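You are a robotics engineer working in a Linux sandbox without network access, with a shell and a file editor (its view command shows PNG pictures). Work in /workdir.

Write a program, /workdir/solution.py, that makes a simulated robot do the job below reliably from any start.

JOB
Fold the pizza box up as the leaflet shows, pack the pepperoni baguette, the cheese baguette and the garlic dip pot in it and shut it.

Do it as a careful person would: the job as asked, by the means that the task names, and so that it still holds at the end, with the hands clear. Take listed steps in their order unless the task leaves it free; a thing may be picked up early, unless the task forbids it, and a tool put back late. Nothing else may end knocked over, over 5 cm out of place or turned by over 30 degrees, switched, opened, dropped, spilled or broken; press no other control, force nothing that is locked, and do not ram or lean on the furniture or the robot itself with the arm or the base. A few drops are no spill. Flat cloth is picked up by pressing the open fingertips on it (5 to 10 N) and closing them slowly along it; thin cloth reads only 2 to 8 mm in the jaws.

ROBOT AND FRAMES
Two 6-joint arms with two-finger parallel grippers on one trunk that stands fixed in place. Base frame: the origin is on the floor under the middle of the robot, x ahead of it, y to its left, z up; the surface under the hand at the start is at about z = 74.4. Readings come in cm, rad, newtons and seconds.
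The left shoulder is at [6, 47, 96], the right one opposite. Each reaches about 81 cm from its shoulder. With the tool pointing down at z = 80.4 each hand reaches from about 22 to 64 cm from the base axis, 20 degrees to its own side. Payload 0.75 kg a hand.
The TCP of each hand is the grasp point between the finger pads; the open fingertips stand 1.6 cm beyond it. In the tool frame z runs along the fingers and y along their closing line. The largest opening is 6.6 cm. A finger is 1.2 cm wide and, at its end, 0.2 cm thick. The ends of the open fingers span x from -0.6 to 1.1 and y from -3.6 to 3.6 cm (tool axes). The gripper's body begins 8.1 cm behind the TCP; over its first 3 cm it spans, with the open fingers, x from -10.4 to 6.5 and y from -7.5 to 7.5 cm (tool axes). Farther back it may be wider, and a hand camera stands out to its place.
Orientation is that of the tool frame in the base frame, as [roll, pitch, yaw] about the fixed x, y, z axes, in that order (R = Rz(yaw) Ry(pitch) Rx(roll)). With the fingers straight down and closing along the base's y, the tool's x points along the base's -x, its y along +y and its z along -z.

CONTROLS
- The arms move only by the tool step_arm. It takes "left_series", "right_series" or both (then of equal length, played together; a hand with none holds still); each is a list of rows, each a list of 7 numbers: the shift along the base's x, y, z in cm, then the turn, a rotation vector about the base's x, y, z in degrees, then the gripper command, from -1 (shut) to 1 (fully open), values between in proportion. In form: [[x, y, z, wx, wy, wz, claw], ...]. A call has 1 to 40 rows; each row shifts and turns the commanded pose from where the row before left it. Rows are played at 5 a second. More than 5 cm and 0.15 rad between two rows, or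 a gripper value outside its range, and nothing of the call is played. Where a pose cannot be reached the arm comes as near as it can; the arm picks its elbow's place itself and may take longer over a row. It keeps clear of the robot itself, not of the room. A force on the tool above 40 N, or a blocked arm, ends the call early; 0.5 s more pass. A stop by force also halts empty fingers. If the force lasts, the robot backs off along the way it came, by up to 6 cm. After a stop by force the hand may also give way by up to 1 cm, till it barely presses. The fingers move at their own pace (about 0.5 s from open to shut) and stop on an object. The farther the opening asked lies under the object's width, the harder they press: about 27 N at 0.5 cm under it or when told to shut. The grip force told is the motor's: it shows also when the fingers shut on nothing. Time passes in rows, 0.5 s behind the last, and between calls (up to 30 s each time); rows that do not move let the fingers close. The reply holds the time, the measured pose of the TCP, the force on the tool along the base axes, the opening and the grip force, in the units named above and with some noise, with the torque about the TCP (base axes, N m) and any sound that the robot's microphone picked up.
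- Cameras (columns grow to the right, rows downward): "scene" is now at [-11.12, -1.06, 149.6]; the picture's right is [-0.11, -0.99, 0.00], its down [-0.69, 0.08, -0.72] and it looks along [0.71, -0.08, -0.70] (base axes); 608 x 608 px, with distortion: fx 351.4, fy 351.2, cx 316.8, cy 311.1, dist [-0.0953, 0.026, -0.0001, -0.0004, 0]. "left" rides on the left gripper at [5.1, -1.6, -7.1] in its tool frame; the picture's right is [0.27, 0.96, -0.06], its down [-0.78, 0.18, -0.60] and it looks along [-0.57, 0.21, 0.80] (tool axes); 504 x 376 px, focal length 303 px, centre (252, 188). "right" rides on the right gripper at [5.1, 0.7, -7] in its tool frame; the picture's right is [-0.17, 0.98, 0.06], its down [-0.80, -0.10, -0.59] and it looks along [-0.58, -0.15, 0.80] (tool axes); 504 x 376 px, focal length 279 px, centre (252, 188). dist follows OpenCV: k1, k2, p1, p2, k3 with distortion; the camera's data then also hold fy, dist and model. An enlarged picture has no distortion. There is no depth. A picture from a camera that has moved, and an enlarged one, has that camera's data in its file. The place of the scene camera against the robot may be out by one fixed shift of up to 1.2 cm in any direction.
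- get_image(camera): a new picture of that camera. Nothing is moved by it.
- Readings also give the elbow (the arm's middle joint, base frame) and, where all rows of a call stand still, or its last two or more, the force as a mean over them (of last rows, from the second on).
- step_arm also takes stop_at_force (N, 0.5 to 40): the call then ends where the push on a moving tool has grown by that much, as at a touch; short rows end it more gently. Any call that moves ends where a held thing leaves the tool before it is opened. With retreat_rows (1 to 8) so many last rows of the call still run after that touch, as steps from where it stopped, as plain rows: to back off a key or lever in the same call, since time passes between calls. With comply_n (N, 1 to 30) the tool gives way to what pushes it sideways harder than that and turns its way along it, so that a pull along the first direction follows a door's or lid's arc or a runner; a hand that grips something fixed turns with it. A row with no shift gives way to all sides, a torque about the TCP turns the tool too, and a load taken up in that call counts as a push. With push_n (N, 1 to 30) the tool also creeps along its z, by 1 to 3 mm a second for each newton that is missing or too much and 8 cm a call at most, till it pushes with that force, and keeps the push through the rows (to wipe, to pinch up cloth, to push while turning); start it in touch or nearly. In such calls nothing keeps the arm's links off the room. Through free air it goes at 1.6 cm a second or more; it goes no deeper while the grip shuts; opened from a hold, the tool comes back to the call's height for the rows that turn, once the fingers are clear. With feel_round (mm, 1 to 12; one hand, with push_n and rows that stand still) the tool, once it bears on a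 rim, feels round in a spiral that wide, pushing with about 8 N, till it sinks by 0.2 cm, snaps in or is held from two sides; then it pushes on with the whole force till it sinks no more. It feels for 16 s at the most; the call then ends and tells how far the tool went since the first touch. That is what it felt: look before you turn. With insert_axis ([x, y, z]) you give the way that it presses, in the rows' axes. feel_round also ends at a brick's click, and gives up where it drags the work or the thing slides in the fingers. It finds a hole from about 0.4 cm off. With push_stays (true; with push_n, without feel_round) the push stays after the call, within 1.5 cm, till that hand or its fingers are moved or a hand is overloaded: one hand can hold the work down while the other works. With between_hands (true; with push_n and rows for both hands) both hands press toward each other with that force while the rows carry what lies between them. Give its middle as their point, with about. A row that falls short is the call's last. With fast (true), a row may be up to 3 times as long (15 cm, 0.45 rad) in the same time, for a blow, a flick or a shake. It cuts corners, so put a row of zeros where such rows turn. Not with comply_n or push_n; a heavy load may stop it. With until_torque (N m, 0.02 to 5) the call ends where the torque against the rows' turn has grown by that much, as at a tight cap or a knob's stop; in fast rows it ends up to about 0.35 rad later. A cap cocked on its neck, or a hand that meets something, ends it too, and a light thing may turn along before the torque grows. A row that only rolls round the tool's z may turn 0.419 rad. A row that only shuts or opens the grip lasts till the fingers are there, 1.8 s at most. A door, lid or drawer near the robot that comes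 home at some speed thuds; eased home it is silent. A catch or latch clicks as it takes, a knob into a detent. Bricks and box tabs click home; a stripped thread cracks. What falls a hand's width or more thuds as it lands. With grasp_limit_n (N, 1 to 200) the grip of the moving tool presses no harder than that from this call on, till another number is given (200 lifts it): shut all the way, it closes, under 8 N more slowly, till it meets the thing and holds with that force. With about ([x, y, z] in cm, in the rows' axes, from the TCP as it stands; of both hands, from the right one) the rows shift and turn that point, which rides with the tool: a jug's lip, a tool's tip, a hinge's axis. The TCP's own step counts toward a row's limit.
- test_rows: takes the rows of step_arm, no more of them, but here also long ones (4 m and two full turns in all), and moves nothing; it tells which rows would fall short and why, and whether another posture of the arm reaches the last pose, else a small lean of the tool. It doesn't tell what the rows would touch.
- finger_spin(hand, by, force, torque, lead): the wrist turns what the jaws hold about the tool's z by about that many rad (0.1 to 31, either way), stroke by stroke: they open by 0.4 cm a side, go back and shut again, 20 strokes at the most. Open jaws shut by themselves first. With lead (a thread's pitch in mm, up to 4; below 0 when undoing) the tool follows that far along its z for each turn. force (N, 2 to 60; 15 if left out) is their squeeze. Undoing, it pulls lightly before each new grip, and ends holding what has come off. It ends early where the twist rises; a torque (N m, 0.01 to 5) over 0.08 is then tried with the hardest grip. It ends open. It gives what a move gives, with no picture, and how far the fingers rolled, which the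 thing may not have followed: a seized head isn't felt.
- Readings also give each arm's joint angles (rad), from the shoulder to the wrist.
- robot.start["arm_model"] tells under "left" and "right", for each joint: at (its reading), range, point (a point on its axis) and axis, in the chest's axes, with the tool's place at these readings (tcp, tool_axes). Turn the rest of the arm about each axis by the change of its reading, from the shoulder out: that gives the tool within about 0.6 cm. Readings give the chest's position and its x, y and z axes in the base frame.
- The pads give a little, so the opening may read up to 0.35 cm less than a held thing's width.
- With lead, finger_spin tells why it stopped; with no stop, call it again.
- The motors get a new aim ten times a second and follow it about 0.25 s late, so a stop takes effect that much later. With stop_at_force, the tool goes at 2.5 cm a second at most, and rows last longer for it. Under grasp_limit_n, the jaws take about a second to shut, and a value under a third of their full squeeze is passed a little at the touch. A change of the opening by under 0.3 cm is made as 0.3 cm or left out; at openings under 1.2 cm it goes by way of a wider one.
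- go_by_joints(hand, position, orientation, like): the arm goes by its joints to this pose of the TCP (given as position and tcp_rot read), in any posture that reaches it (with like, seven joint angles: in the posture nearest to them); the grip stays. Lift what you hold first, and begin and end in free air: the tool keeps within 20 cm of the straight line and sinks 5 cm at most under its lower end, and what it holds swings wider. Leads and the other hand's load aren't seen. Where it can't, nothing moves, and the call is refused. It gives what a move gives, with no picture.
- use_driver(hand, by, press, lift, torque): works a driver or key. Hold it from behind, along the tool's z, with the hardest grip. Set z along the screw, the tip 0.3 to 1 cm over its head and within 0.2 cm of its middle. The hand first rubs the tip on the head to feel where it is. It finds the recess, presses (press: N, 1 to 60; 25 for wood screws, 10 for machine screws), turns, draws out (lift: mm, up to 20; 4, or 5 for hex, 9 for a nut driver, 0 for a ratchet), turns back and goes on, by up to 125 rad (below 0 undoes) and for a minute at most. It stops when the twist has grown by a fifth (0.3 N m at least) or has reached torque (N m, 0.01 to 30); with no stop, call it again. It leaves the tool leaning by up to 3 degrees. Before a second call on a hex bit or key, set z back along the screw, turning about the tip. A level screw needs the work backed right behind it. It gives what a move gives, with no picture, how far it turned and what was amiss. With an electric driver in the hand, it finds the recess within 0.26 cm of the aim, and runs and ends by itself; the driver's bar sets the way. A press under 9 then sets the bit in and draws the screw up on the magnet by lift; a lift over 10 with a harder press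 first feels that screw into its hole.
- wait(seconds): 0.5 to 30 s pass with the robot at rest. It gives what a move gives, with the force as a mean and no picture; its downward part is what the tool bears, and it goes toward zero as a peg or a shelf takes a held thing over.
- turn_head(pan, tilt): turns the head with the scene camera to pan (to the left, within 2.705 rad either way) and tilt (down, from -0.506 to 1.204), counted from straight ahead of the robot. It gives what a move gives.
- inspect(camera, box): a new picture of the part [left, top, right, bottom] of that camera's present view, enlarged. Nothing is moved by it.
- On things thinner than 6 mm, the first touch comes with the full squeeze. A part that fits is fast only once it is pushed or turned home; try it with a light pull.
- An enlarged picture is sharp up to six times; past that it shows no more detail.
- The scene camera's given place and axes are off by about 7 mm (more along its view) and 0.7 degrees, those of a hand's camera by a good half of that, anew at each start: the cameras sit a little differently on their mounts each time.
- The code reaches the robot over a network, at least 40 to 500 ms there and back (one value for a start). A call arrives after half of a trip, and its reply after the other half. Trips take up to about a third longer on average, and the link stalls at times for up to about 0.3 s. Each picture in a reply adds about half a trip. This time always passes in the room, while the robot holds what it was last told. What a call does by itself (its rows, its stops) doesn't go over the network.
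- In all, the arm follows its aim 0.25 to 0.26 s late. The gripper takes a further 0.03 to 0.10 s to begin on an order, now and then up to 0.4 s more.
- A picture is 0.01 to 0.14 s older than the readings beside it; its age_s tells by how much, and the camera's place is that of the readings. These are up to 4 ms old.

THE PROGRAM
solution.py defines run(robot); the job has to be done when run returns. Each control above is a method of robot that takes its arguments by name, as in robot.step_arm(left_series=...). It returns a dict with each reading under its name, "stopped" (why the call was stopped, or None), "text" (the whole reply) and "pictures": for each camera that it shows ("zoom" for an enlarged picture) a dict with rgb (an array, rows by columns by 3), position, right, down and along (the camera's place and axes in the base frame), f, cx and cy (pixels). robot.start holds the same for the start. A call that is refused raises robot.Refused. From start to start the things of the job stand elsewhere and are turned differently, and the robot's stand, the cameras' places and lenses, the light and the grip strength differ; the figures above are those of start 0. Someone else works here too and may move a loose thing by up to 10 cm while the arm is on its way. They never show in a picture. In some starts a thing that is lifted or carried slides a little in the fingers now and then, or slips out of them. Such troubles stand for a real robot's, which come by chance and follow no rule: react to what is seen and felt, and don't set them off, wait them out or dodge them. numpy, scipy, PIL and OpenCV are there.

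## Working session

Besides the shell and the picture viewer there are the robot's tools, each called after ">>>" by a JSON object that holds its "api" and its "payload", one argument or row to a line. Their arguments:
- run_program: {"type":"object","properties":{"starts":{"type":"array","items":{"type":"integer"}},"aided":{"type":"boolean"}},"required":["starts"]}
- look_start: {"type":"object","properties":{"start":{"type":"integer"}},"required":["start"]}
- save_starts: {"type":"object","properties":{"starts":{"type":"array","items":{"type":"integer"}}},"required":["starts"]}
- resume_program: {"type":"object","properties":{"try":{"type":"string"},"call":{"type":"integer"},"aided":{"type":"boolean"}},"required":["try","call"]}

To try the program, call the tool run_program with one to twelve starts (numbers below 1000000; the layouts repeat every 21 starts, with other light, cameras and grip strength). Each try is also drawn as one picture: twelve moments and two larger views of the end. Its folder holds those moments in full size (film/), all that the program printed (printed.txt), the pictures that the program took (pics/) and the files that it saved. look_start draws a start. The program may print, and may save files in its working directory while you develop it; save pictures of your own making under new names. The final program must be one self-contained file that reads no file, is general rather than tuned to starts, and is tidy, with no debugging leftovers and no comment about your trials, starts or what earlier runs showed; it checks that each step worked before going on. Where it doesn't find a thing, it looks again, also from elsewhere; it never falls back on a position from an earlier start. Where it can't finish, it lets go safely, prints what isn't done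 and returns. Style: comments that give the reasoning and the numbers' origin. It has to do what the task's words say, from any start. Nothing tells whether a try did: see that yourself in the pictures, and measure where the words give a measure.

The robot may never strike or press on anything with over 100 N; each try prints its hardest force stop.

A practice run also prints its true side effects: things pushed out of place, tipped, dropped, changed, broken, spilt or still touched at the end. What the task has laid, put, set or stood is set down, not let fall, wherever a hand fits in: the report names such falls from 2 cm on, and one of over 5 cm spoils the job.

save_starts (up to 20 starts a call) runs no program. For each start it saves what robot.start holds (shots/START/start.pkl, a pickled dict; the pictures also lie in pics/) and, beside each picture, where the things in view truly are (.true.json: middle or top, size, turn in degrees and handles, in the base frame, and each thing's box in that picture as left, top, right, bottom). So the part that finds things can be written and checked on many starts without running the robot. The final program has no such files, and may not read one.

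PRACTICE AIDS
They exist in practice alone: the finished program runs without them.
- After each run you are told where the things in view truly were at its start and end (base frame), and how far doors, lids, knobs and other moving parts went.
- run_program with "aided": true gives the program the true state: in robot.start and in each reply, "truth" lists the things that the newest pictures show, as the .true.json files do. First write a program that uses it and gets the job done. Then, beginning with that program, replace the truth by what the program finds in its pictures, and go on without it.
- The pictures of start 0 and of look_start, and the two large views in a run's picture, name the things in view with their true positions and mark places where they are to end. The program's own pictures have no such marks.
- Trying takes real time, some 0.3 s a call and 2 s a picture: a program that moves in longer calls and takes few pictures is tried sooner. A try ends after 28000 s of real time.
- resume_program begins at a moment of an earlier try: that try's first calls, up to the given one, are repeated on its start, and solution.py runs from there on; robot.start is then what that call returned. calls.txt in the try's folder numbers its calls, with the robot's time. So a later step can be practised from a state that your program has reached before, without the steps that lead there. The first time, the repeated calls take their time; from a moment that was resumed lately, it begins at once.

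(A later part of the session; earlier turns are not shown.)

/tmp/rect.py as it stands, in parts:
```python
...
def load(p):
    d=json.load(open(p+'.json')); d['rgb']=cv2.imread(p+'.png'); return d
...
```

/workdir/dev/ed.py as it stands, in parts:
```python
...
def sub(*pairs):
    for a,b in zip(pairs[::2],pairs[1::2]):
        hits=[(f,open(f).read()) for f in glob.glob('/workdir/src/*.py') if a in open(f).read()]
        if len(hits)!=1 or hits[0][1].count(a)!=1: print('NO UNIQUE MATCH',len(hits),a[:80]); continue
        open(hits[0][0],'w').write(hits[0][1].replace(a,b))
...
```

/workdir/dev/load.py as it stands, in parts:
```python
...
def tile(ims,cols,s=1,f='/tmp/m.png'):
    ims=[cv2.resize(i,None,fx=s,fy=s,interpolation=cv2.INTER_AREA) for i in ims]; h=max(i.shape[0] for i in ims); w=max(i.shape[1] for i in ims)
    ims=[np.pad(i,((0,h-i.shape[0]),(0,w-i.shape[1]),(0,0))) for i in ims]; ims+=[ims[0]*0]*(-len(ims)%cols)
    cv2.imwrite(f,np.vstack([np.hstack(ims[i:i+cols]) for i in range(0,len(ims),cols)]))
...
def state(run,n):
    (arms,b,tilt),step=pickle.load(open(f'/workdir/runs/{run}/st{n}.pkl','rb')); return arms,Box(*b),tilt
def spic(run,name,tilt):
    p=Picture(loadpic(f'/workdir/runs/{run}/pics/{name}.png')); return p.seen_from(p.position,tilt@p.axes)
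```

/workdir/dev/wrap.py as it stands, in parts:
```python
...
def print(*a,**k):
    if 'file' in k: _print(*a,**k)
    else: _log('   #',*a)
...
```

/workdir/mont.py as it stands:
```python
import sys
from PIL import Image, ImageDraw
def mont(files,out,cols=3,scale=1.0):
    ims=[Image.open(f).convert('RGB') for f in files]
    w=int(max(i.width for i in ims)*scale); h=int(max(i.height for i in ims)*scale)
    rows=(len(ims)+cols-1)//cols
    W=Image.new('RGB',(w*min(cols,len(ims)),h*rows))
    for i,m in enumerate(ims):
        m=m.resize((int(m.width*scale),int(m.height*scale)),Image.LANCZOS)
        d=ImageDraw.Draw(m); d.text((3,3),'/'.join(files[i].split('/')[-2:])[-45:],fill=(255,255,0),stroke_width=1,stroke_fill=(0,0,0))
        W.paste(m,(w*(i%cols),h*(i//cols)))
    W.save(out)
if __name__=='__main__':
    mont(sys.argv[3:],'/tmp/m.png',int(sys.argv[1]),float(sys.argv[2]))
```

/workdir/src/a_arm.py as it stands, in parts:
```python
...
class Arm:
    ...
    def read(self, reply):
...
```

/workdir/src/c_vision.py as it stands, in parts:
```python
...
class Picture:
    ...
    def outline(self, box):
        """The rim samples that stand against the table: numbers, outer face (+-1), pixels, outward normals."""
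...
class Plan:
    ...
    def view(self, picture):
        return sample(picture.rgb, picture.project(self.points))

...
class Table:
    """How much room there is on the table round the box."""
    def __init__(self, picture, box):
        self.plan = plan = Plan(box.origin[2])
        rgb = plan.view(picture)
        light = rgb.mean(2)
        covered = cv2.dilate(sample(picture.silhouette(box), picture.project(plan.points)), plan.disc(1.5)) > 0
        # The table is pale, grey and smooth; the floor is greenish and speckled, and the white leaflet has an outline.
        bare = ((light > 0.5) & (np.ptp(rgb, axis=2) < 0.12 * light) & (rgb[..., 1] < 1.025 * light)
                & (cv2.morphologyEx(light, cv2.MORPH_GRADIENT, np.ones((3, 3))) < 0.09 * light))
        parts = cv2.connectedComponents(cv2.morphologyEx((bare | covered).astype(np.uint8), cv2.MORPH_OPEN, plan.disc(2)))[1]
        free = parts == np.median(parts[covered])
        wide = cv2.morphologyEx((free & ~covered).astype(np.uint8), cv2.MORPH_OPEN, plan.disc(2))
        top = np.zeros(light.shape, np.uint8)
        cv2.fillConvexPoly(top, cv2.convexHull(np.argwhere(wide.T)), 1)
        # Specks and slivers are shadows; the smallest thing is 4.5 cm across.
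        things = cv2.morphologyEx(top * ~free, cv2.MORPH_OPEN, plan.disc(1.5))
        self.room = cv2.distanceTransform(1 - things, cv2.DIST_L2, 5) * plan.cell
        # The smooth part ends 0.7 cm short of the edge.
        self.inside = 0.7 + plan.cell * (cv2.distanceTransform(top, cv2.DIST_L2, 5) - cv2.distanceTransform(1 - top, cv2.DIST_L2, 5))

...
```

```bash
cd /workdir && cat dev/load.py dev/plan.py dev/why.py lg.py v.sh dev/ed.py; ls runs | tail -20; ls runs/057_start12 | head -30; nproc; free -g
```

```text
import glob,pickle,json,sys,time
for f in sorted(glob.glob('/workdir/src/*.py')): exec(compile(open(f).read(),f,'exec'))
np.set_printoptions(precision=2,suppress=True,linewidth=200)
def draw(p,box,raw=None):
    im=np.ascontiguousarray(np.clip(p.rgb[...,::-1]*200,0,255).astype('u1'))
    n,f,u,a=p.outline(box); o,ok=p.card_edges(u,a,4)
    for q,k,d in zip(u,ok,o): cv2.circle(im,tuple(q.round().astype(int)),1,(0,255,0) if k and abs(d)<2 else (0,0,255),-1)
    return im
def tile(ims,cols,s=1,f='/tmp/m.png'):
    ims=[cv2.resize(i,None,fx=s,fy=s,interpolation=cv2.INTER_AREA) for i in ims]; h=max(i.shape[0] for i in ims); w=max(i.shape[1] for i in ims)
    ims=[np.pad(i,((0,h-i.shape[0]),(0,w-i.shape[1]),(0,0))) for i in ims]; ims+=[ims[0]*0]*(-len(ims)%cols)
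    cv2.imwrite(f,np.vstack([np.hstack(ims[i:i+cols]) for i in range(0,len(ims),cols)]))
def loadpic(f):
    c=json.load(open(f.replace('.png','.json'))); c['rgb']=cv2.imread(f)[...,::-1]; return c
SH={'sL':'near side','sR':'far side','feL':'near front ear','feR':'far front ear','beL':'near back ear','beR':'far back ear','fw':'front wall','top':'top strip','in':'inner wall','bw':'back wall','lid':'lid','wL':'near wing','wR':'far wing','flap':'flap'}
def state(run,n):
    (arms,b,tilt),step=pickle.load(open(f'/workdir/runs/{run}/st{n}.pkl','rb')); return arms,Box(*b),tilt
def spic(run,name,tilt):
    p=Picture(loadpic(f'/workdir/runs/{run}/pics/{name}.png')); return p.seen_from(p.position,tilt@p.axes)
# offline: sequence of placements per layout (tables from the start pictures, things from the truth)
exec(open('/workdir/dev/load.py').read())
def moves():
    M=[('ear',raise_ear,dict(feR=16)),('cN',crease_near_side,dict(sL=20)),('fN',partial(fold_side,s=-1),dict(sL=84)),('flat',flatten_ear,{}),('cF',crease_far_side,{}),('fF',partial(fold_side,s=1),dict(sR=84))]
    M+=[(n,partial(fold_ear,s=s,end=e,name=SH[n]),{n:92}) for e,s,n in ((-1,-1,'feL'),(-1,1,'feR'),(1,-1,'beL'),(1,1,'beR'))]
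    M+=[('stand',partial(stand_side_up,s=1),{}),('cfw',crease_front_wall,dict(fw=14)),('ctop',crease_top_strip,dict(top=60)),('roll',roll_front_over,{'fw':90,'top':81,'in':98})]
    return M+[('clid',crease_lid,dict(lid=8)),('wF',partial(fold_wing,s=1),dict(wR=95)),('wN',partial(fold_wing,s=-1),dict(wL=95)),('flap',fold_flap,dict(flap=72)),('close',close_lid,{})]
def setup(n):
    s=pickle.load(open(f'/workdir/shots/{n}/start.pkl','rb')); p=Picture(s['pictures']['scene']); fit,b=find_blank(p); t=Table(p,b)
    T={q['name']:q for q in json.load(open(f'/workdir/shots/{n}/pics/000_scene.true.json'))['things']}; m=np.ones(t.room.shape,'u1'); d=b.origin-T['pizza box']['centre']
    c=lambda q:t.plan.cells(np.array(q['centre'])+d)
    cv2.circle(m,c(T['garlic dip pot']).astype(int),6,0,-1)
    if 'baking tray' in T: q=T['baking tray']; cv2.fillConvexPoly(m,cv2.boxPoints((c(q),np.array(q['size'][:2])*2+2,q['yaw'])).astype('i4'),0)
    else: cv2.circle(m,((c(T[PEPPERONI])+c(T[CHEESE]))/2).astype(int),24,0,-1)
    t.room=cv2.distanceTransform(m,cv2.DIST_L2,5)*.5
    class R: start=s
    rig=Rig(R); rig.box,rig.table=b,t
    for a,sg in zip(rig.arms,(1,-1)): a.errors[6:9]=d; a.q=a.joints(np.array([28,sg*58,99.]),DOWN); a.relax()
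    return rig
if __name__=='__main__':
  for n in map(int,sys.argv[1:]):
    rig=setup(n); o=['(%.0f,%.0f,%.0f)'%(*rig.box.origin[:2],rig.box.yaw)]; t0=time.time()
    for name,m,a in moves():
        b=best_place(rig,[m,crease_near_side] if name=='ear' else [m]); w=sum(Rehearsal(rig,b,m).worst.values())
        if name=='ear' and b is not rig.box: o.append('(%.0f,%.0f,%.0f)'%(*b.origin[:2],b.yaw)); rig.box=b; b=best_place(rig,[m]); w=sum(Rehearsal(rig,b,m).worst.values())
        if b is not rig.box or w>.6: o.append(name+('(%.0f,%.0f,%.0f)'%(*b.origin[:2],b.yaw))*(b is not rig.box)+('!%.1f'%w)*bool(w>.6))
        rig.box=b; rig.expect({SH[k]:v for k,v in a.items()})
    print(n,'%.0fs'%(time.time()-t0),*o,flush=True)
# python3 dev/why.py LAYOUT move:x,y,yaw ...
import sys; __name__='x'; exec(open('/workdir/dev/plan.py').read())
src=open('/workdir/src/d_rig.py').read(); import textwrap
f=textwrap.dedent(src[src.index('    def strain('):src.index('    def choose(')]).replace('def strain','def terms').replace('], 0).sum()','], 0),q'); exec(f)
N='soft reach shoulder sing q4hi q3 q5 deck floor other'.split(); _p=Rehearsal.play; _c=Rig.choose
def play(s,*paths,**k):
    _p(s,*paths)
    for p in paths:
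        t,q=terms(s,p.arm,*p.arm.aim)
        for n,v in zip(N,t):
            if v>W.get((p.arm.name[0],n),(.15,))[0]: W[p.arm.name[0],n]=v,s.box.local(p.arm.aim[0]).round().astype(int)
    return True
def choose(s,arm,*a,**k): r=_c(s,arm,*a,**k); C.append('%s%s%+d'%(arm.name[0],r,arm.flip)); return r
Rehearsal.play=play; Rehearsal.choose=choose; rig=setup(int(sys.argv[1]))
for a in sys.argv[2:]:
    n,p=a.split(':'); x,y,yaw=eval(p); rig.box=Box((x,y,rig.box.origin[2]),yaw,rig.box.lid_side)
    for name,m,ang in moves():
        if name==n: W={}; C=[]; t0=time.time(); r=Rehearsal(rig,rig.box,m); print(a,'%.1f'%sum(r.worst.values()),'%dms'%((time.time()-t0)*1e3),*C,*['%s-%s %.1f%s'%(*k,*v) for k,v in W.items()])
        rig.expect({SH[k]:v for k,v in ang.items()})
import sys,re,glob
# compact one-paragraph log per run
for pat in sys.argv[1:]:
  for d in sorted(glob.glob(f'runs/{pat}*')):
    o=[]
    for l in open(d+'/log.txt'):
        l=re.sub(r'\s+',' ',l).strip().replace('array','').replace('[ ','[').replace(' ]',']').replace('. ',' ').replace('.]',']').replace('.,',',')
        if 'STEP' in l: o.append('\n '); continue
        l=re.sub(r' t=\d+ (?=[a-z_]+( |$))',' ',l); l=l.replace('Letting go and looking again: the ','RETRY ').replace('crease_','c_').replace('fold_','f_')
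        l=re.sub(r'(cal \w)\w+ (\d+ [\d.]+).*',r'\1 \2',l); l=re.sub(r' (near|far) (front|back) ear','',l) if l[:1]=='@' else l
        l=re.sub(r'stopped stopped in row \d+ \((\w)\w+ hand\): the (\w+).*',r'STOP-\1-\2',l); l=re.sub(r'(\w)\w+ hand row.*?\(row \d+: (.{12}).*',r'REACH-\1 \2',l)
        l=re.sub(r'^! (\d+) \w+',r'!\1',l); l=l.replace(' baguette','').replace('heard ','')
        if l[:1]=='=':
            m=re.match(r'= \[(\S+) (\S+)\] (\S+)(.*)',l); p=[float(m[i]) for i in (1,2,3)]
            same='last' in dir() and max(abs(p[0]-last[0]),abs(p[1]-last[1]),abs(p[2]-last[2])/2.5)<1
            l='='+m[4] if same else '=(%.0f,%.0f,%.0f)'%tuple(p)+m[4]
            if not same: last=p
            l=re.sub(r' p\d+$','',l)
        o.append(l)
    print('##',d[5:],' '.join(o))
# sh v.sh RUN FROM TO : verbose log between two @marks
sed -n "/^@$2 /,/^@$3 /p" runs/$1/v.txt | sed 's/  */ /g; s/\[ /[/g; s/ \]/]/g; s/\. / /g; s/\.\]/]/g; s/\b0\././g' | cut -c1-140
import glob
def sub(*pairs):
    for a,b in zip(pairs[::2],pairs[1::2]):
        hits=[(f,open(f).read()) for f in glob.glob('/workdir/src/*.py') if a in open(f).read()]
        if len(hits)!=1 or hits[0][1].count(a)!=1: print('NO UNIQUE MATCH',len(hits),a[:80]); continue
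        open(hits[0][0],'w').write(hits[0][1].replace(a,b))
def cut(f,a,b,new):
    f='/workdir/src/'+f; s=open(f).read(); i=s.index(a); j=s.index(b,i) if b else len(s); open(f,'w').write(s[:i]+new+s[j:])
045_start0
046_start0
047_start0
048_start0
049_start0
050_start0
051_start0
052_start0
053_start0
054_start0
055_start1
055_start14
055_start2
055_start9
057_start0
057_start12
057_start14
057_start15
057_start2
057_start7
calls.txt
film
film.png
log.txt
pics
printed.txt
solution.py
st0.pkl
st124.pkl
st125.pkl
st143.pkl
st166.pkl
st188.pkl
st210.pkl
st4.pkl
st56.pkl
v.txt
2
               total        used        free      shared  buff/cache   available
Mem:               3           0           3           0           0           3
Swap:              0           0           0
```

```bash
cd /workdir && cat runs/057_start7/log.txt | cut -c1-170
```

```text
@0 STEP set_up
food 33,47:4.4/0.46 52,-45:5.5/0.38 52,-35:5.7/0.77
   = [44.3 -4.6] 34 p41
cal left 7 0.93 [-0.1 -0.5  0.2 -0.9  0.1  4.7] [ 0.7  1.1  0.4 -1.   0.1  0.6]
   = [44.3 -4.6] 34 p71
cal right 7 1.00 [ 0.5 -0.7  0.9 -3.3  0.5 -0.2] [ 0.4  1.5  0.4 -0.6 -0.1  0.1]
@57 t=135 drag_box 42,-5,4
   = [44.2 -5.1] 29 p92
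@74 t=172 drag_box 42,-7,4
   = [44.2 -6.3] 23 p112
@91 t=208 drag_box 42,-5,4
   = [43.9 -5.6] 19 p132
   = [43.9 -5.6] 19 p159
cal left 14 0.95 [-0.2 -0.4  0.1 -0.8  0.2  4.5] [ 0.7  1.1  0.5 -1.   0.1  0.7]
   = [43.9 -5.5] 19 p186
cal right 14 0.99 [ 0.6 -0.3  0.7 -3.2  0.4 -0.2] [ 0.4  1.3  0.8 -0.6 -0.   0.3]
@155 STEP fold_sides
@156 t=366 drag_box 40.5,-5,-12
   = [44.4 -5.2] 16 p205
@174 t=400 drag_box 39,-5,-16
   = [44.3 -5.2] 13 p224
@192 t=433 drag_box 39,-5,-16
   = [43.8 -5.3] 10 p243
@209 t=467 raise_ear
   = [43.9 -5.2] 10 feR=10(12) p261
@227 t=504 crease_near_side
   = [44.6 -5. ] 8 sL=24(24) feR=26(27) p291
@255 t=560 drag_box 46.5,-5,8
   = [46.7 -5.2] 9 p306
@270 t=590 drag_box 48,-5,8
   = [48.2 -5.1] 10 p321
@285 t=619 fold_side -1
   = [48.8 -4.8] 11 sL=80(81) p341
@304 t=689 drag_box 39,-5,-16
   = [42.8 -5.5] 0 p362
@324 t=726 flatten_ear
   = [42.6 -5.5] -1 feR=6(8) p372
@334 t=758 drag_box 45,-5,4
   = [45.2 -4.8] 3 p387
@349 t=786 crease_far_side
   = [45.3 -4.4] 3 sL=80(81) sR=20(22) p408
@369 t=835 drag_box 40.5,-5,0
   = [40.9 -4.9] -0 p424
@385 t=866 drag_box 42,-5,0
   = [42.  -4.9] -0 p439
@400 t=895 drag_box 43.5,-5,-4
   = [44.  -5.3] -0 p454
@414 t=924 fold_side 1
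   = [43.8 -5.4] -1 sR=83(82) p475
@433 STEP fold_ears
@434 t=995 drag_box 43.5,-5,12
   = [44.1 -5. ] 1 p491
@450 t=1027 fold_ear -1 -1 near front ear
   = [44.1 -4.9] 1 sL=82(80) feL=88(90) p512
@471 t=1076 fold_ear 1 -1 far front ear
   = [44.  -4.8] 1 sR=78(77) feR=104(90) p533
@492 t=1126 fold_ear -1 1 near back ear
   = [44.  -4.7] 1 sL=82(81) feR=104(90) beL=92(91) p554
@513 t=1172 fold_ear 1 1 far back ear
   = [44.3 -5. ] 0 sR=78(77) beR=92(94) p575
@534 t=1219 stand_side_up 1
   = [44.2 -4.8] 0 sR=84(82) p590
@548 STEP fold_front
@549 t=1249 crease_front_wall
   = [43.6 -4.9] 0 fw=11(12) p608
@567 t=1291 crease_top_strip
   = [43.4 -5.1] -0 fw=12(17) top=71(64) p631
@589 t=1363 drag_box 40.5,-7,-4
   = [41.2 -6.6] -4 p647
@605 t=1394 drag_box 42,-7,-8
   = [42.3 -7.1] -5 p662
@620 t=1424 drag_box 43.5,-3,-8
   = [43.8 -3.3] -6 p678
@635 t=1456 roll_front_over
   ! 653 roll_front_over stopped stopped in row 6 (right hand): the held thing left the tool; the commanded pose is no
   ! 656 roll_front_over stopped stopped in row 4 (right hand): the held thing left the tool; the commanded pose is no
   ! 666 roll_front_over heard click, click
   ! 667 roll_front_over stopped stopped in row 1 (right hand): the force on the tool passed its limit at 61 N (the re
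   = [43.8 -3.2] -5 fw=89(89) top=81(82) in=20(97) p715
@671 STEP fold_lid_edges
@672 t=1519 drag_box 40.5,-15,8
   = [ 40.9 -15. ] 8 lid=-1(-2) p734
@691 t=1559 crease_lid
   = [ 40.9 -14.7] 8 lid=12(10) p752
@709 t=1605 fold_wing 1
   = [ 40.5 -15.1] 7 lid=6(6) wR=80(8) p779
@736 t=1667 fold_wing 1
   = [ 40.3 -15.2] 6 lid=5(5) wR=98(97) p808
@765 t=1731 drag_box 42,-15,0
   = [ 41.8 -15. ] 1 lid=6(6) p824
@781 t=1763 fold_wing -1
   = [ 43.5 -15.1] 3 lid=5(4) wL=92(91) p851
@808 t=1824 fold_flap
   = [ 43.6 -15.1] 3 lid=4(3) flap=72(72) p869
@825 STEP pack
@829 t=1865 drag_box 42,-9,0
   = [42.3 -9. ] -0 p889
@846 t=1899 drag_box 43.5,-7,0
   = [43.5 -6.9] 0 p904
@864 t=1930 put_in pepperoni baguette (array([  8.6, -28.6]), -61, 5.7)  -8.0
   = [43.5 -6.9] 0 p925
@887 t=1960 put_in cheese baguette (array([  9. , -38.8]), -83, 5.5)  8.0
   = [43.5 -6.9] 0 p952
@914 t=1994 put_in garlic dip pot (array([-9.8, 54.7]), -66, 4.4)  0
   = [43.5 -6.9] 0 p978
@936 STEP shut
@937 t=2033 close_lid
   = [43.5 -7.4] 0 bw=88(88) lid=90(94) p1026
   # The box is folded, packed and shut.
END 980 t=2151 sL=89 sR=90 feL=90 feR=90 beL=90 beR=90 fw=89 top=86 in=93 bw=88 lid=94 wL=91 wR=96 flap=86
```

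```bash
cd /workdir && ls runs/057_start7/pics | head -60 | tr '\n' ' '; echo; sed -n 50,80p runs/057_start7/calls.txt | cut -c1-100; du -sh runs; df -h /workdir | tail -1; cat runs/057_start12/log.txt | cut -c1-150
```

```text
000_left.json 000_left.png 000_right.json 000_right.png 000_scene.json 000_scene.png 004_scene.json 004_scene.png 005_zoom.json 005_zoom.png 006_zoom.json 006_zoom.png 007_zoom.json 007_zoom.png 011_left.json 011_left.png 015_left.json 015_left.png 019_left.json 019_left.png 024_left.json 024_left.png 030_left.json 030_left.png 035_left.json 035_left.png 039_left.json 039_left.png 041_zoom.json 041_zoom.png 045_right.json 045_right.png 050_right.json 050_right.png 054_right.json 054_right.png 057_right.json 057_right.png 061_right.json 061_right.png 065_right.json 065_right.png 069_right.json 069_right.png 071_zoom.json 071_zoom.png 072_scene.json 072_scene.png 074_zoom.json 074_zoom.png 091_zoom.json 091_zoom.png 092_zoom.json 092_zoom.png 093_scene.json 093_scene.png 095_zoom.json 095_zoom.png 1026_zoom.json 1026_zoom.png 
50 122.6 s wait
51 122.7 s get_image
52 128.8 s step_arm
53 129.9 s wait
54 130.0 s get_image
55 134.8 s step_arm
56 134.9 s inspect
57 135.7 s get_image
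58 141.9 s step_arm
59 142.0 s inspect
60 143.9 s step_arm
61 145.7 s step_arm
62 146.7 s step_arm
63 152.1 s step_arm
64 154.0 s step_arm
65 155.6 s step_arm
66 156.6 s step_arm
67 158.4 s step_arm
68 160.3 s step_arm
69 162.5 s step_arm
70 164.8 s step_arm
71 172.0 s step_arm
72 172.1 s inspect
73 172.3 s inspect
74 172.5 s get_image
75 179.3 s step_arm
76 179.4 s inspect
77 181.4 s step_arm
78 183.2 s step_arm
79 184.2 s step_arm
80 189.0 s step_arm
1.1G	runs
/dev/vda        252G  2.6G   79G   4% /
@0 STEP set_up
food 39,48:4.6/0.53 68,-45:5.0/0.87 72,-34:4.9/0.50
   = [48.1 -3.1] 19 p40
cal left 7 0.98 [-0.4  0.2  0.  -0.   0.  -1.5] [ 1.4  0.9  0.8  0.2 -0.2  0.3]
   = [48.1 -3.1] 19 p72
cal right 7 0.99 [-0.4  0.1 -0.1  0.2 -1.8  0.5] [-0.1  1.   0.7  0.1 -0.4  0.1]
@56 t=138 drag_box 46.5,-15,-4
   = [ 47.2 -14.2] 2 p95
   = [ 47.2 -14.2] 2 p125
cal left 14 0.98 [-0.3  0.3 -0.  -0.   0.1 -1.5] [ 1.3  0.9  0.8  0.2 -0.2  0.2]
   = [ 47.2 -14.2] 2 p153
cal right 14 0.97 [-0.4 -0.1  0.   0.2 -1.8  0.6] [-0.1  1.   0.6  0.1 -0.4  0.1]
@124 STEP fold_sides
@125 t=318 raise_ear
   = [ 47.  -14.1] 3 feR=14(14) p172
@143 t=356 crease_near_side
   = [ 47.3 -14.2] 2 sL=2(-3) feR=30(28) p197
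@166 t=413 crease_near_side
   = [ 47.4 -14.2] 1 sL=2(-2) feR=32(29) p221
@188 t=470 crease_near_side
   = [ 47.3 -14.1] 1 sL=2(-3) feR=34(30) p245
@210 t=526 crease_near_side
   = [ 47.2 -13.9] 0 sL=3(-4) feR=34(30) p268
   # Stopped: the near side stays at 3 degrees. Not done: folding the sides up, turning the ears in, rolling the front wall over, folding the lid's wi
END 231 t=581 sL=-4 sR=1 feL=-0 feR=30 beL=1 beR=0 fw=0 top=0 in=0 bw=-0 lid=-0 wL=1 wR=0 flap=-0
```

```bash
cd /workdir && cat > dev/tab.py <<'E'
exec(open('/workdir/dev/load.py').read())
import re,os
def scenes(run):
    # (call number of get_image scene, picture name)
    out=[]
    sts=sorted(int(f[2:-4]) for f in os.listdir(f'/workdir/runs/{run}') if f.startswith('st'))
    calls=[l.split() for l in open(f'/workdir/runs/{run}/calls.txt') if l[0].isdigit()]
    pics=sorted({(int(f.split('_')[0]),f[:-4]) for f in os.listdir(f'/workdir/runs/{run}/pics') if f.endswith('png')})
    pics=[p for p in pics if p[0]>0]
    pc=[int(c[0]) for c in calls if c[3] in('get_image','inspect')]
    for c,(n,name) in zip(pc,pics):
        if 'scene' in name:
            s=[x for x in sts if x>=c]
            if s and s[0]-c<=1: out.append((s[0],name))
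    return out
def show(t,p,b):
    im=np.clip(t.plan.view(p)[...,::-1]*200,0,255).astype('u1'); im=cv2.resize(im,None,fx=2,fy=2)
    up=lambda a:cv2.resize(a.astype('u1'),None,fx=2,fy=2,interpolation=cv2.INTER_NEAREST)
    for m,c in ((t.inside>0,(255,0,0)),(t.room==0,(0,0,255))):
        cv2.drawContours(im,cv2.findContours(up(m),cv2.RETR_LIST,cv2.CHAIN_APPROX_NONE)[0],-1,c,1)
    return np.ascontiguousarray(im.transpose(1,0,2)[::-1,::-1])
if __name__=='__main__':
    ims=[]
    for a in sys.argv[1:]:
        run,idx=a.split(':'); S=scenes(run)
        for i in eval('['+idx+']'):
            n,name=S[i]; arms,b,tilt=state(run,n); p=spic(run,name,tilt); ims.append(show(Table(p,b),p,b)); print(run,n,name,b.origin,b.yaw)
    tile(ims,2)
E
python3 dev/tab.py 057_start12:0,1 057_start7:0,4,9,12
```

```text
057_start12 4 004_scene [48.12 -3.14 75.24] 18.965732599360567
057_start12 56 073_scene [48.1  -3.13 75.24] 18.910023244283927
057_start7 4 004_scene [44.3  -4.61 74.76] 33.56680389039668
057_start7 156 187_scene [43.88 -5.54 74.76] 19.101635357704108
057_start7 270 307_scene [46.67 -5.21 74.76] 9.117542831613342
057_start7 324 363_scene [42.8  -5.53 74.76] 0.2528913024606054
```

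View /tmp/m.png

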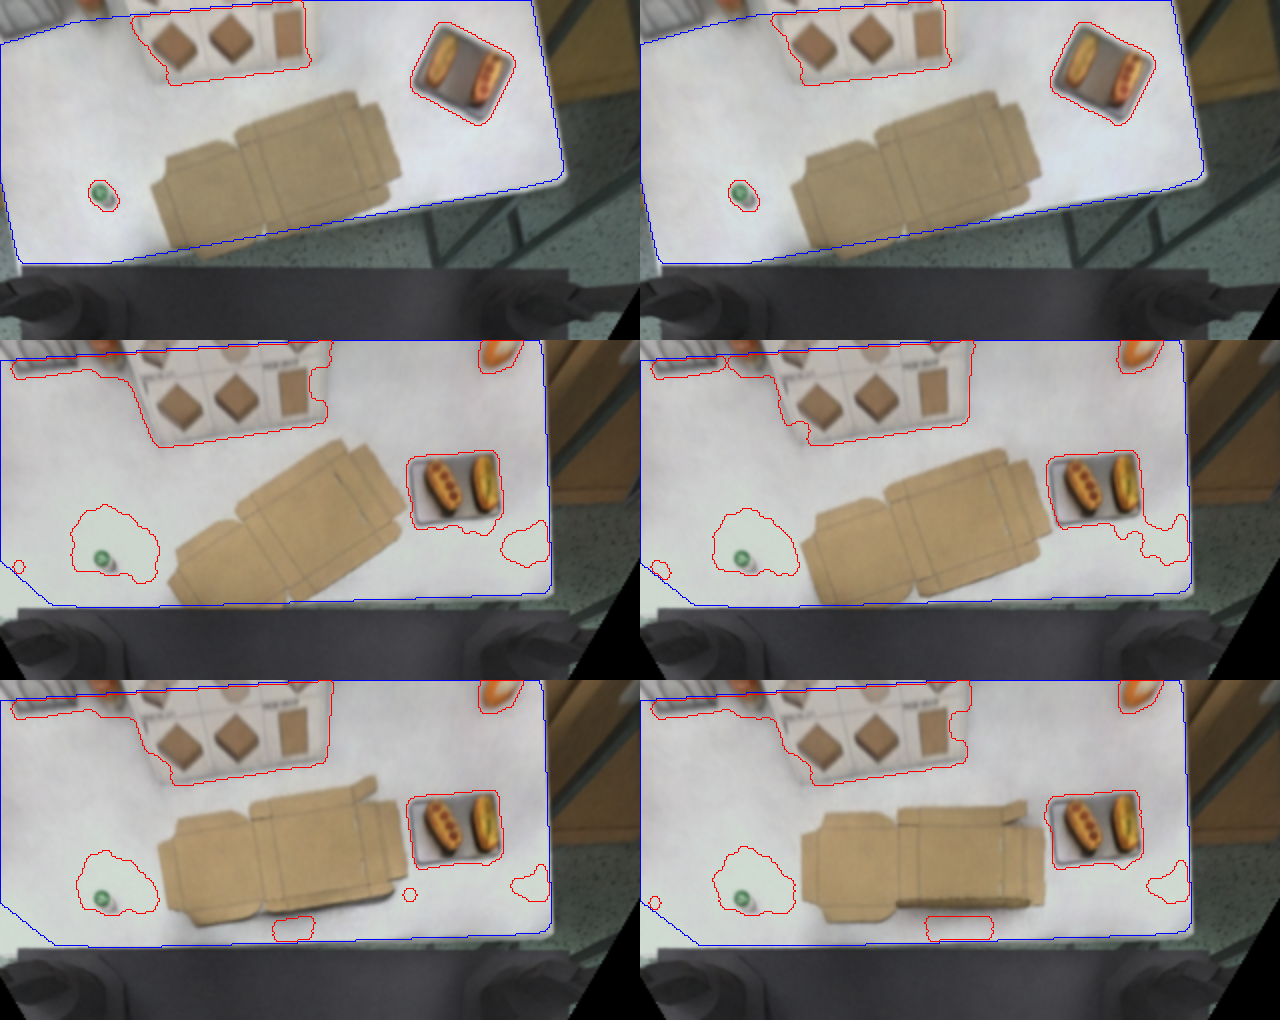

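```bash
cd /workdir && sh v.sh 057_start7 57 91; sh v.sh 057_start7 156 174; sh v.sh 057_start7 304 324; grep -h -A1 drag_box runs/057_start{0,2,14,15}/log.txt | grep -v '^--' | paste - - | cut -c1-110
```

```text
@57 t=135 drag_box 42,-5,4
 chose drag_box r [20, 0] 1 strain .0
 60 drag_box r [0 -5 2] e [0 .1 .3] F [3 0 4] w3.0 x=440 y=-56 yaw=34
 61 drag_box r [0 -5 .6] e [-0 -0 0] F [-16 0 15] w2.9
 press r [-.01 -5.03 .62]
 chose drag_box l [25, 20] 1 strain .0
 64 drag_box l [0 13 2] e [.3 -0 -.2] F [0 6 5] w3.0
 65 drag_box l [0 13 .6] e [-.1 -0 -0] F [0 6 9] w3.0
 press l [-.04 12.97 .54]
 = [44.2 -5.1] 29 p92
@74 t=172 drag_box 42,-7,4
 chose drag_box r [20, 0] 1 strain .0
 77 drag_box r [0 -5 2] e [.1 -.1 .2] F [3 0 4] w3.0 y=-60 yaw=29
 78 drag_box r [0 -5 .6] e [-.1 0 0] F [-16 -2 15] w3.0
 press r [-.09 -5.01 .62]
 chose drag_box l [25, 20] 1 strain .0
 81 drag_box l [0 13 2] e [0 .2 -0] F [0 0 4] w3.0
 82 drag_box l [0 13 .6] e [-.1 -.1 -0] F [0 2 9] w3.0
 press l [-.09 12.93 .55]
 = [44.2 -6.3] 23 p112
@91 t=208 drag_box 42,-5,4
@156 t=366 drag_box 40.5,-5,-12
 chose drag_box r [20, 0] -1 strain .0
 159 drag_box r [0 -5 2] e [-.2 -.1 .1] F [3 0 4] w3.0 x=436 y=-65 yaw=19
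 160 drag_box r [0 -5 .6] e [.1 0 .3] F [-15 -2 17] w3.0
 press r [.07 -4.96 .86]
 chose drag_box l [25, 0] 1 strain .0
 163 drag_box l [0 13 2] e [-.2 .3 -.1] F [1 -1 4] w3.0
 164 drag_box l [0 13 .6] e [-0 -.1 0] F [-4 8 13] w3.0
 press l [0 12.92 .6]
 = [44.4 -5.2] 16 p205
@174 t=400 drag_box 39,-5,-16
@304 t=689 drag_box 39,-5,-16
 chose drag_box r [20, 0] -1 strain .0
 307 drag_box r [0 -5 2] e [-.2 -.2 .1] F [1 0 4] w3.0
 308 drag_box r [0 -5 .6] e [.2 0 .3] F [-2 -1 16] w3.0
 press r [.27 -4.98 .87]
 chose drag_box l [25, 0] 1 strain .0
 311 drag_box l [0 13 2] e [-.1 .1 -.1] F [1 -1 5] w3.0
 312 drag_box l [0 13 .6] e [.1 -.1 0] F [-1 3 14] w3.0
 press l [.12 12.89 .64]
 = [42.8 -5.5] 0 p362
@324 t=726 flatten_ear
@55 t=153 drag_box 40.5,-11,0	   = [ 40.7 -10.6] -5 p90
@131 t=343 drag_box 45,-9,0	   = [44.8 -9.2] -3 p176
@175 t=496 drag_box 39,-7,0	   = [39.7 -6.9] -3 p225
@192 t=536 drag_box 42,-7,4	   = [42.  -6.9] 2 p241
@418 t=1166 drag_box 40.5,-19,0	   = [ 40.7 -19.3] -0 lid=-1(-2) p479
@455 t=1265 drag_box 43.5,-19,0	   = [ 43.4 -19.2] 2 lid=10(10) p512
@640 t=1752 drag_box 42,-9,4	   = [42.4 -9.4] 2 p701
@98 t=236 drag_box 40.5,-9,16	   = [40.6 -9.1] 12 p141
@115 t=271 drag_box 40.5,-11,8	   = [ 40.6 -11.2] 10 p157
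@282 t=726 drag_box 39,-5,16	   = [39.2 -5. ] 15 p335
@316 t=804 drag_box 40.5,-11,8	   = [ 40.9 -11.3] 11 p371
@355 t=913 drag_box 42,-11,12	   = [ 42.2 -10.9] 12 p409
@418 t=1034 drag_box 43.5,-11,12	   = [ 43.7 -11.2] 13 top=81(36) p473
@433 t=1069 drag_box 45,-11,16	   = [ 45.2 -11. ] 15 p488
@477 t=1158 drag_box 40.5,-17,0	   = [ 40.6 -17.3] 0 lid=-0(0) p535
@513 t=1243 drag_box 42,-19,4	   = [ 42.1 -18.9] 3 lid=10(10) p568
@583 t=1407 drag_box 42,-15,0	   = [ 42.  -14.9] 0 lid=7(7) p640
@628 t=1508 drag_box 43.5,-21,-4	   ! 640 drag_box left hand  row 6 (row 6: joint 2 at its end (1 is at the sh
   = [ 43.6 -21. ] -4 lid=7(7) p685	@645 t=1544 drag_box 43.5,-21,-8
   = [ 43.5 -20.9] -7 lid=9(7) p700	@660 t=1578 drag_box 42,-21,-12
   = [ 41.9 -20.9] -11 lid=7(7) p715	@692 t=1660 drag_box 43.5,-21,-12
   = [ 43.4 -21. ] -11 lid=13(11) p747	@707 t=1694 drag_box 40.5,-15,0
   = [ 40.4 -14.7] -0 lid=12(10) p764	@724 t=1731 drag_box 42,-17,0
   = [ 42.4 -16.9] 0 lid=12(10) p779	@759 t=1807 drag_box 39,-11,4
   = [ 38.7 -10.6] 5 p816	@55 t=131 drag_box 40.5,9,0
   = [40.3  9.2] 6 p88	@71 t=163 drag_box 40.5,9,0
   = [40.6  9. ] 4 p106	@86 t=193 drag_box 40.5,9,0
   = [40.9  9.1] 3 p123	@166 t=384 drag_box 42,7,-4
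   = [42.1  6.9] -0 p212	@204 t=465 drag_box 43.5,5,-4
   = [43.7  4.9] -3 p253	@449 t=1089 drag_box 42,19,0
   = [42.1 19.2] 0 lid=-1(-2) p513	@582 t=1389 drag_box 42,7,0
   = [42.5  7. ] 1 flap=96(74) p647	@677 t=1542 drag_box 42,7,0
   = [42.  7.] -1 p739	@56 t=128 drag_box 43.5,-9,12
   = [45.6 -6.6] 12 p91	@74 t=184 drag_box 43.5,-7,8
   = [43.3 -7. ] 10 p109	@89 t=222 drag_box 43.5,-7,4
   = [43.4 -7.2] 9 p126	@153 t=383 drag_box 39,-5,0
   = [39.4 -5.1] 2 p199	@187 t=452 drag_box 45,-3,4
   = [45.4 -3.1] 5 p235	@275 t=688 drag_box 40.5,-3,0
   = [40.3 -3.2] -1 p326	@468 t=1156 drag_box 40.5,-15,8
   = [ 40.9 -15.2] 7 lid=0(0) p527	@536 t=1304 drag_box 42,-15,0
   = [ 42.1 -14.8] 0 lid=7(7) p592	@647 t=1546 drag_box 42,-9,0
   = [41.7 -9.1] -1 p705	
```

```bash
cd /workdir && python3 - <<'E'
exec(open('dev/ed.py').read())
sub('''        # The table is pale, grey and smooth; the floor is greenish and speckled, and the white leaflet has an outline.
        bare = ((light > 0.5) & (np.ptp(rgb, axis=2) < 0.12 * light) & (rgb[..., 1] < 1.025 * light)
''','''        # The table is pale, grey and smooth; the floor is dim, greenish and speckled; the white leaflet has an outline.
        bare = ((light > 0.5) & (np.ptp(rgb, axis=2) < 0.12 * light) & ((rgb[..., 1] < 1.025 * light) | (light > 0.85))
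''')
E
cat > dev/tab2.py <<'E'
__name__='x'; exec(open('/workdir/dev/tab.py').read())
ims=[]
for run in sys.argv[1:]:
    S=scenes(run); acc=None
    for n,name in S:
        arms,b,tilt=state(run,n); p=spic(run,name,tilt); t=Table(p,b)
        if acc is None: acc=np.clip(t.plan.view(p)[...,::-1]*200,0,255).astype('u1'); acc=cv2.resize(acc,None,fx=2,fy=2)
        up=lambda a:cv2.resize(a.astype('u1'),None,fx=2,fy=2,interpolation=cv2.INTER_NEAREST)
        for m,c in ((t.inside>0,(255,0,0)),(t.room==0,(0,0,255))):
            cv2.drawContours(acc,cv2.findContours(up(m),cv2.RETR_LIST,cv2.CHAIN_APPROX_NONE)[0],-1,c,1)
    ims.append(np.ascontiguousarray(acc.transpose(1,0,2)[::-1,::-1]))
tile(ims,2)
E
python3 dev/tab2.py 057_start{0,2,7,12,14,15}
```

```text
(no output)
```

View /tmp/m.png

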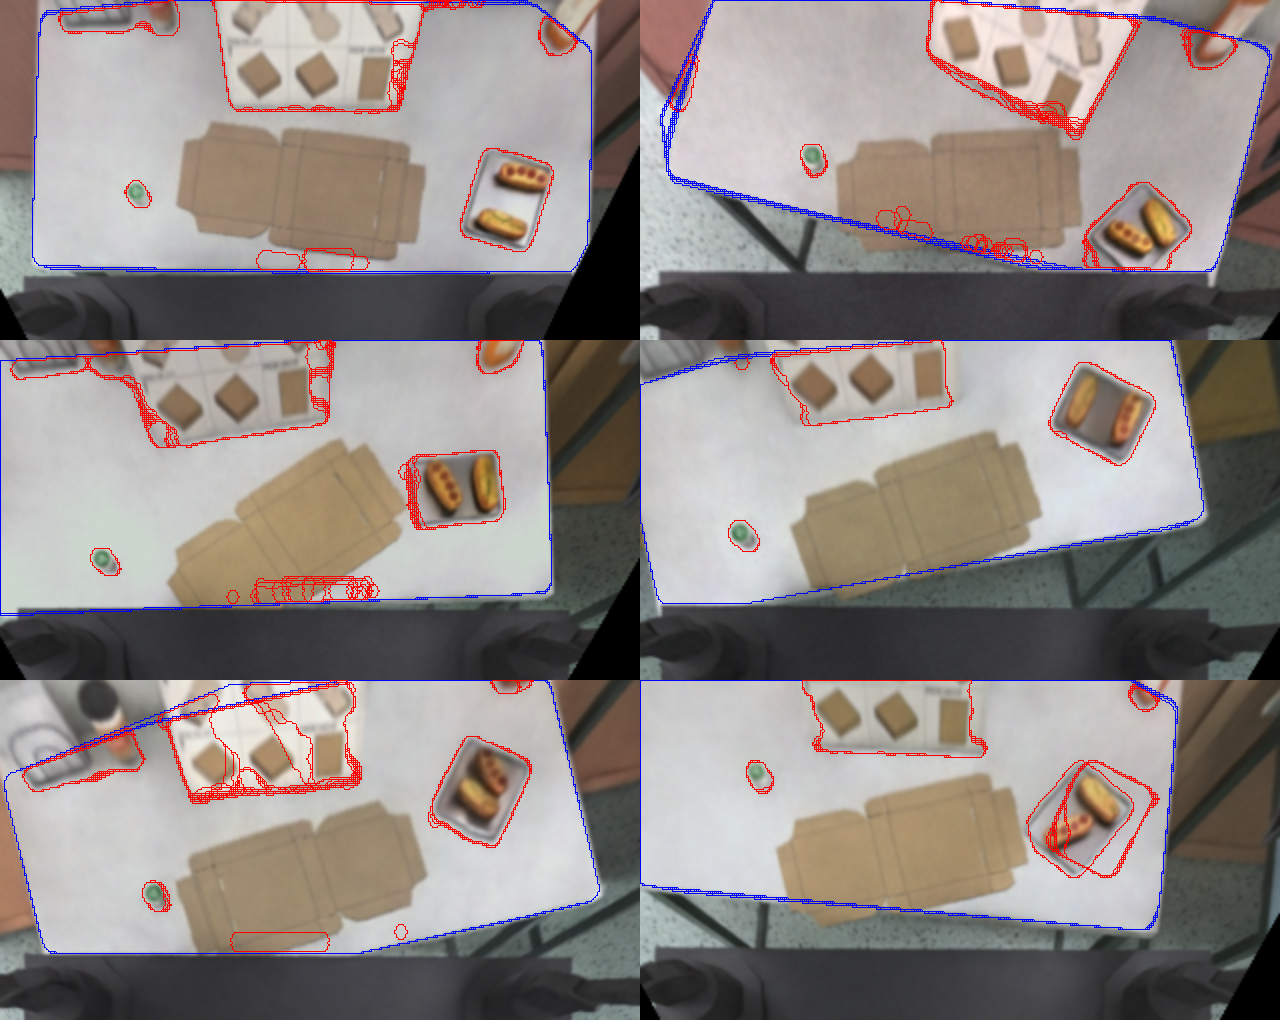

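```bash
cd /workdir && head -14 runs/057_start15/log.txt | cut -c1-140; ls runs/057_start15/pics | grep png | sort -n | sed -n 1,32p | tr '\n' ' '; sed -n 1,76p runs/057_start15/calls.txt | awk '{printf "%s:%s ",$1,$2}'; cd runs/057_start15/pics; python3 ../../../mont.py 5 0.5 $(ls | grep png | sort -n | sed -n '16,25p')
```

```text
@0 STEP set_up
food 64,44:4.2/0.33 58,-38:6.3/0.58 50,-31:5.2/0.93
   = [48.6  0.1] 13 p39
cal left 7 0.96 [-0.5 -0.   0.2  0.9  0.6 -0.4] [ 0.6  1.2 -0.3 -0.4  0.1  0.2]
   = [48.6  0.1] 13 p69
cal right 7 1.00 [-0.3 -0.1  0.2 -0.1  1.8 -0.8] [ 0.3  1.5 -0.6  0.2  0.2  0. ]
@56 t=128 drag_box 43.5,-9,12
   = [45.6 -6.6] 12 p91
@74 t=184 drag_box 43.5,-7,8
   = [43.3 -7. ] 10 p109
@89 t=222 drag_box 43.5,-7,4
   = [43.4 -7.2] 9 p126
   = [43.4 -7.2] 9 p155
cal left 14 0.95 [-0.5  0.3  0.2  0.9  0.5 -0.3] [ 0.7  1.2 -0.2 -0.3  0.1  0.2]
000_left.png 000_right.png 000_scene.png 004_scene.png 005_zoom.png 006_zoom.png 007_zoom.png 011_left.png 016_left.png 020_left.png 024_left.png 029_left.png 033_left.png 037_left.png 039_zoom.png 043_right.png 048_right.png 052_right.png 055_right.png 059_right.png 063_right.png 067_right.png 069_zoom.png 070_scene.png 073_zoom.png 091_zoom.png 092_scene.png 095_zoom.png 109_zoom.png 110_scene.png 113_zoom.png 126_zoom.png 1:5.6 2:6.8 3:6.8 4:7.4 5:7.5 6:7.6 7:13.4 8:14.5 9:14.6 10:23.2 11:26.8 12:27.9 13:27.9 14:31.8 15:32.9 16:32.9 17:38.2 18:39.2 19:39.3 20:47.9 21:49.3 22:50.4 23:50.5 24:57.5 25:58.5 26:58.6 27:66.8 28:67.8 29:67.9 30:71.5 31:71.5 32:78.6 33:79.6 34:79.7 35:88.3 36:92.1 37:93.2 38:93.2 39:97.1 40:98.2 41:98.2 42:100.8 43:101.9 44:102.0 45:109.2 46:110.3 47:110.3 48:115.6 49:116.6 50:116.7 51:123.0 52:124.0 53:124.1 54:128.3 55:128.3 56:129.0 57:153.7 58:153.8 59:155.7 60:157.4 61:158.5 62:162.8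 63:164.6 64:166.3 65:167.5 66:169.3 67:171.1 68:172.8 69:174.6 70:176.8 71:179.0 72:184.0 73:184.0 74:184.2 75:197.4 76:197.5 
```

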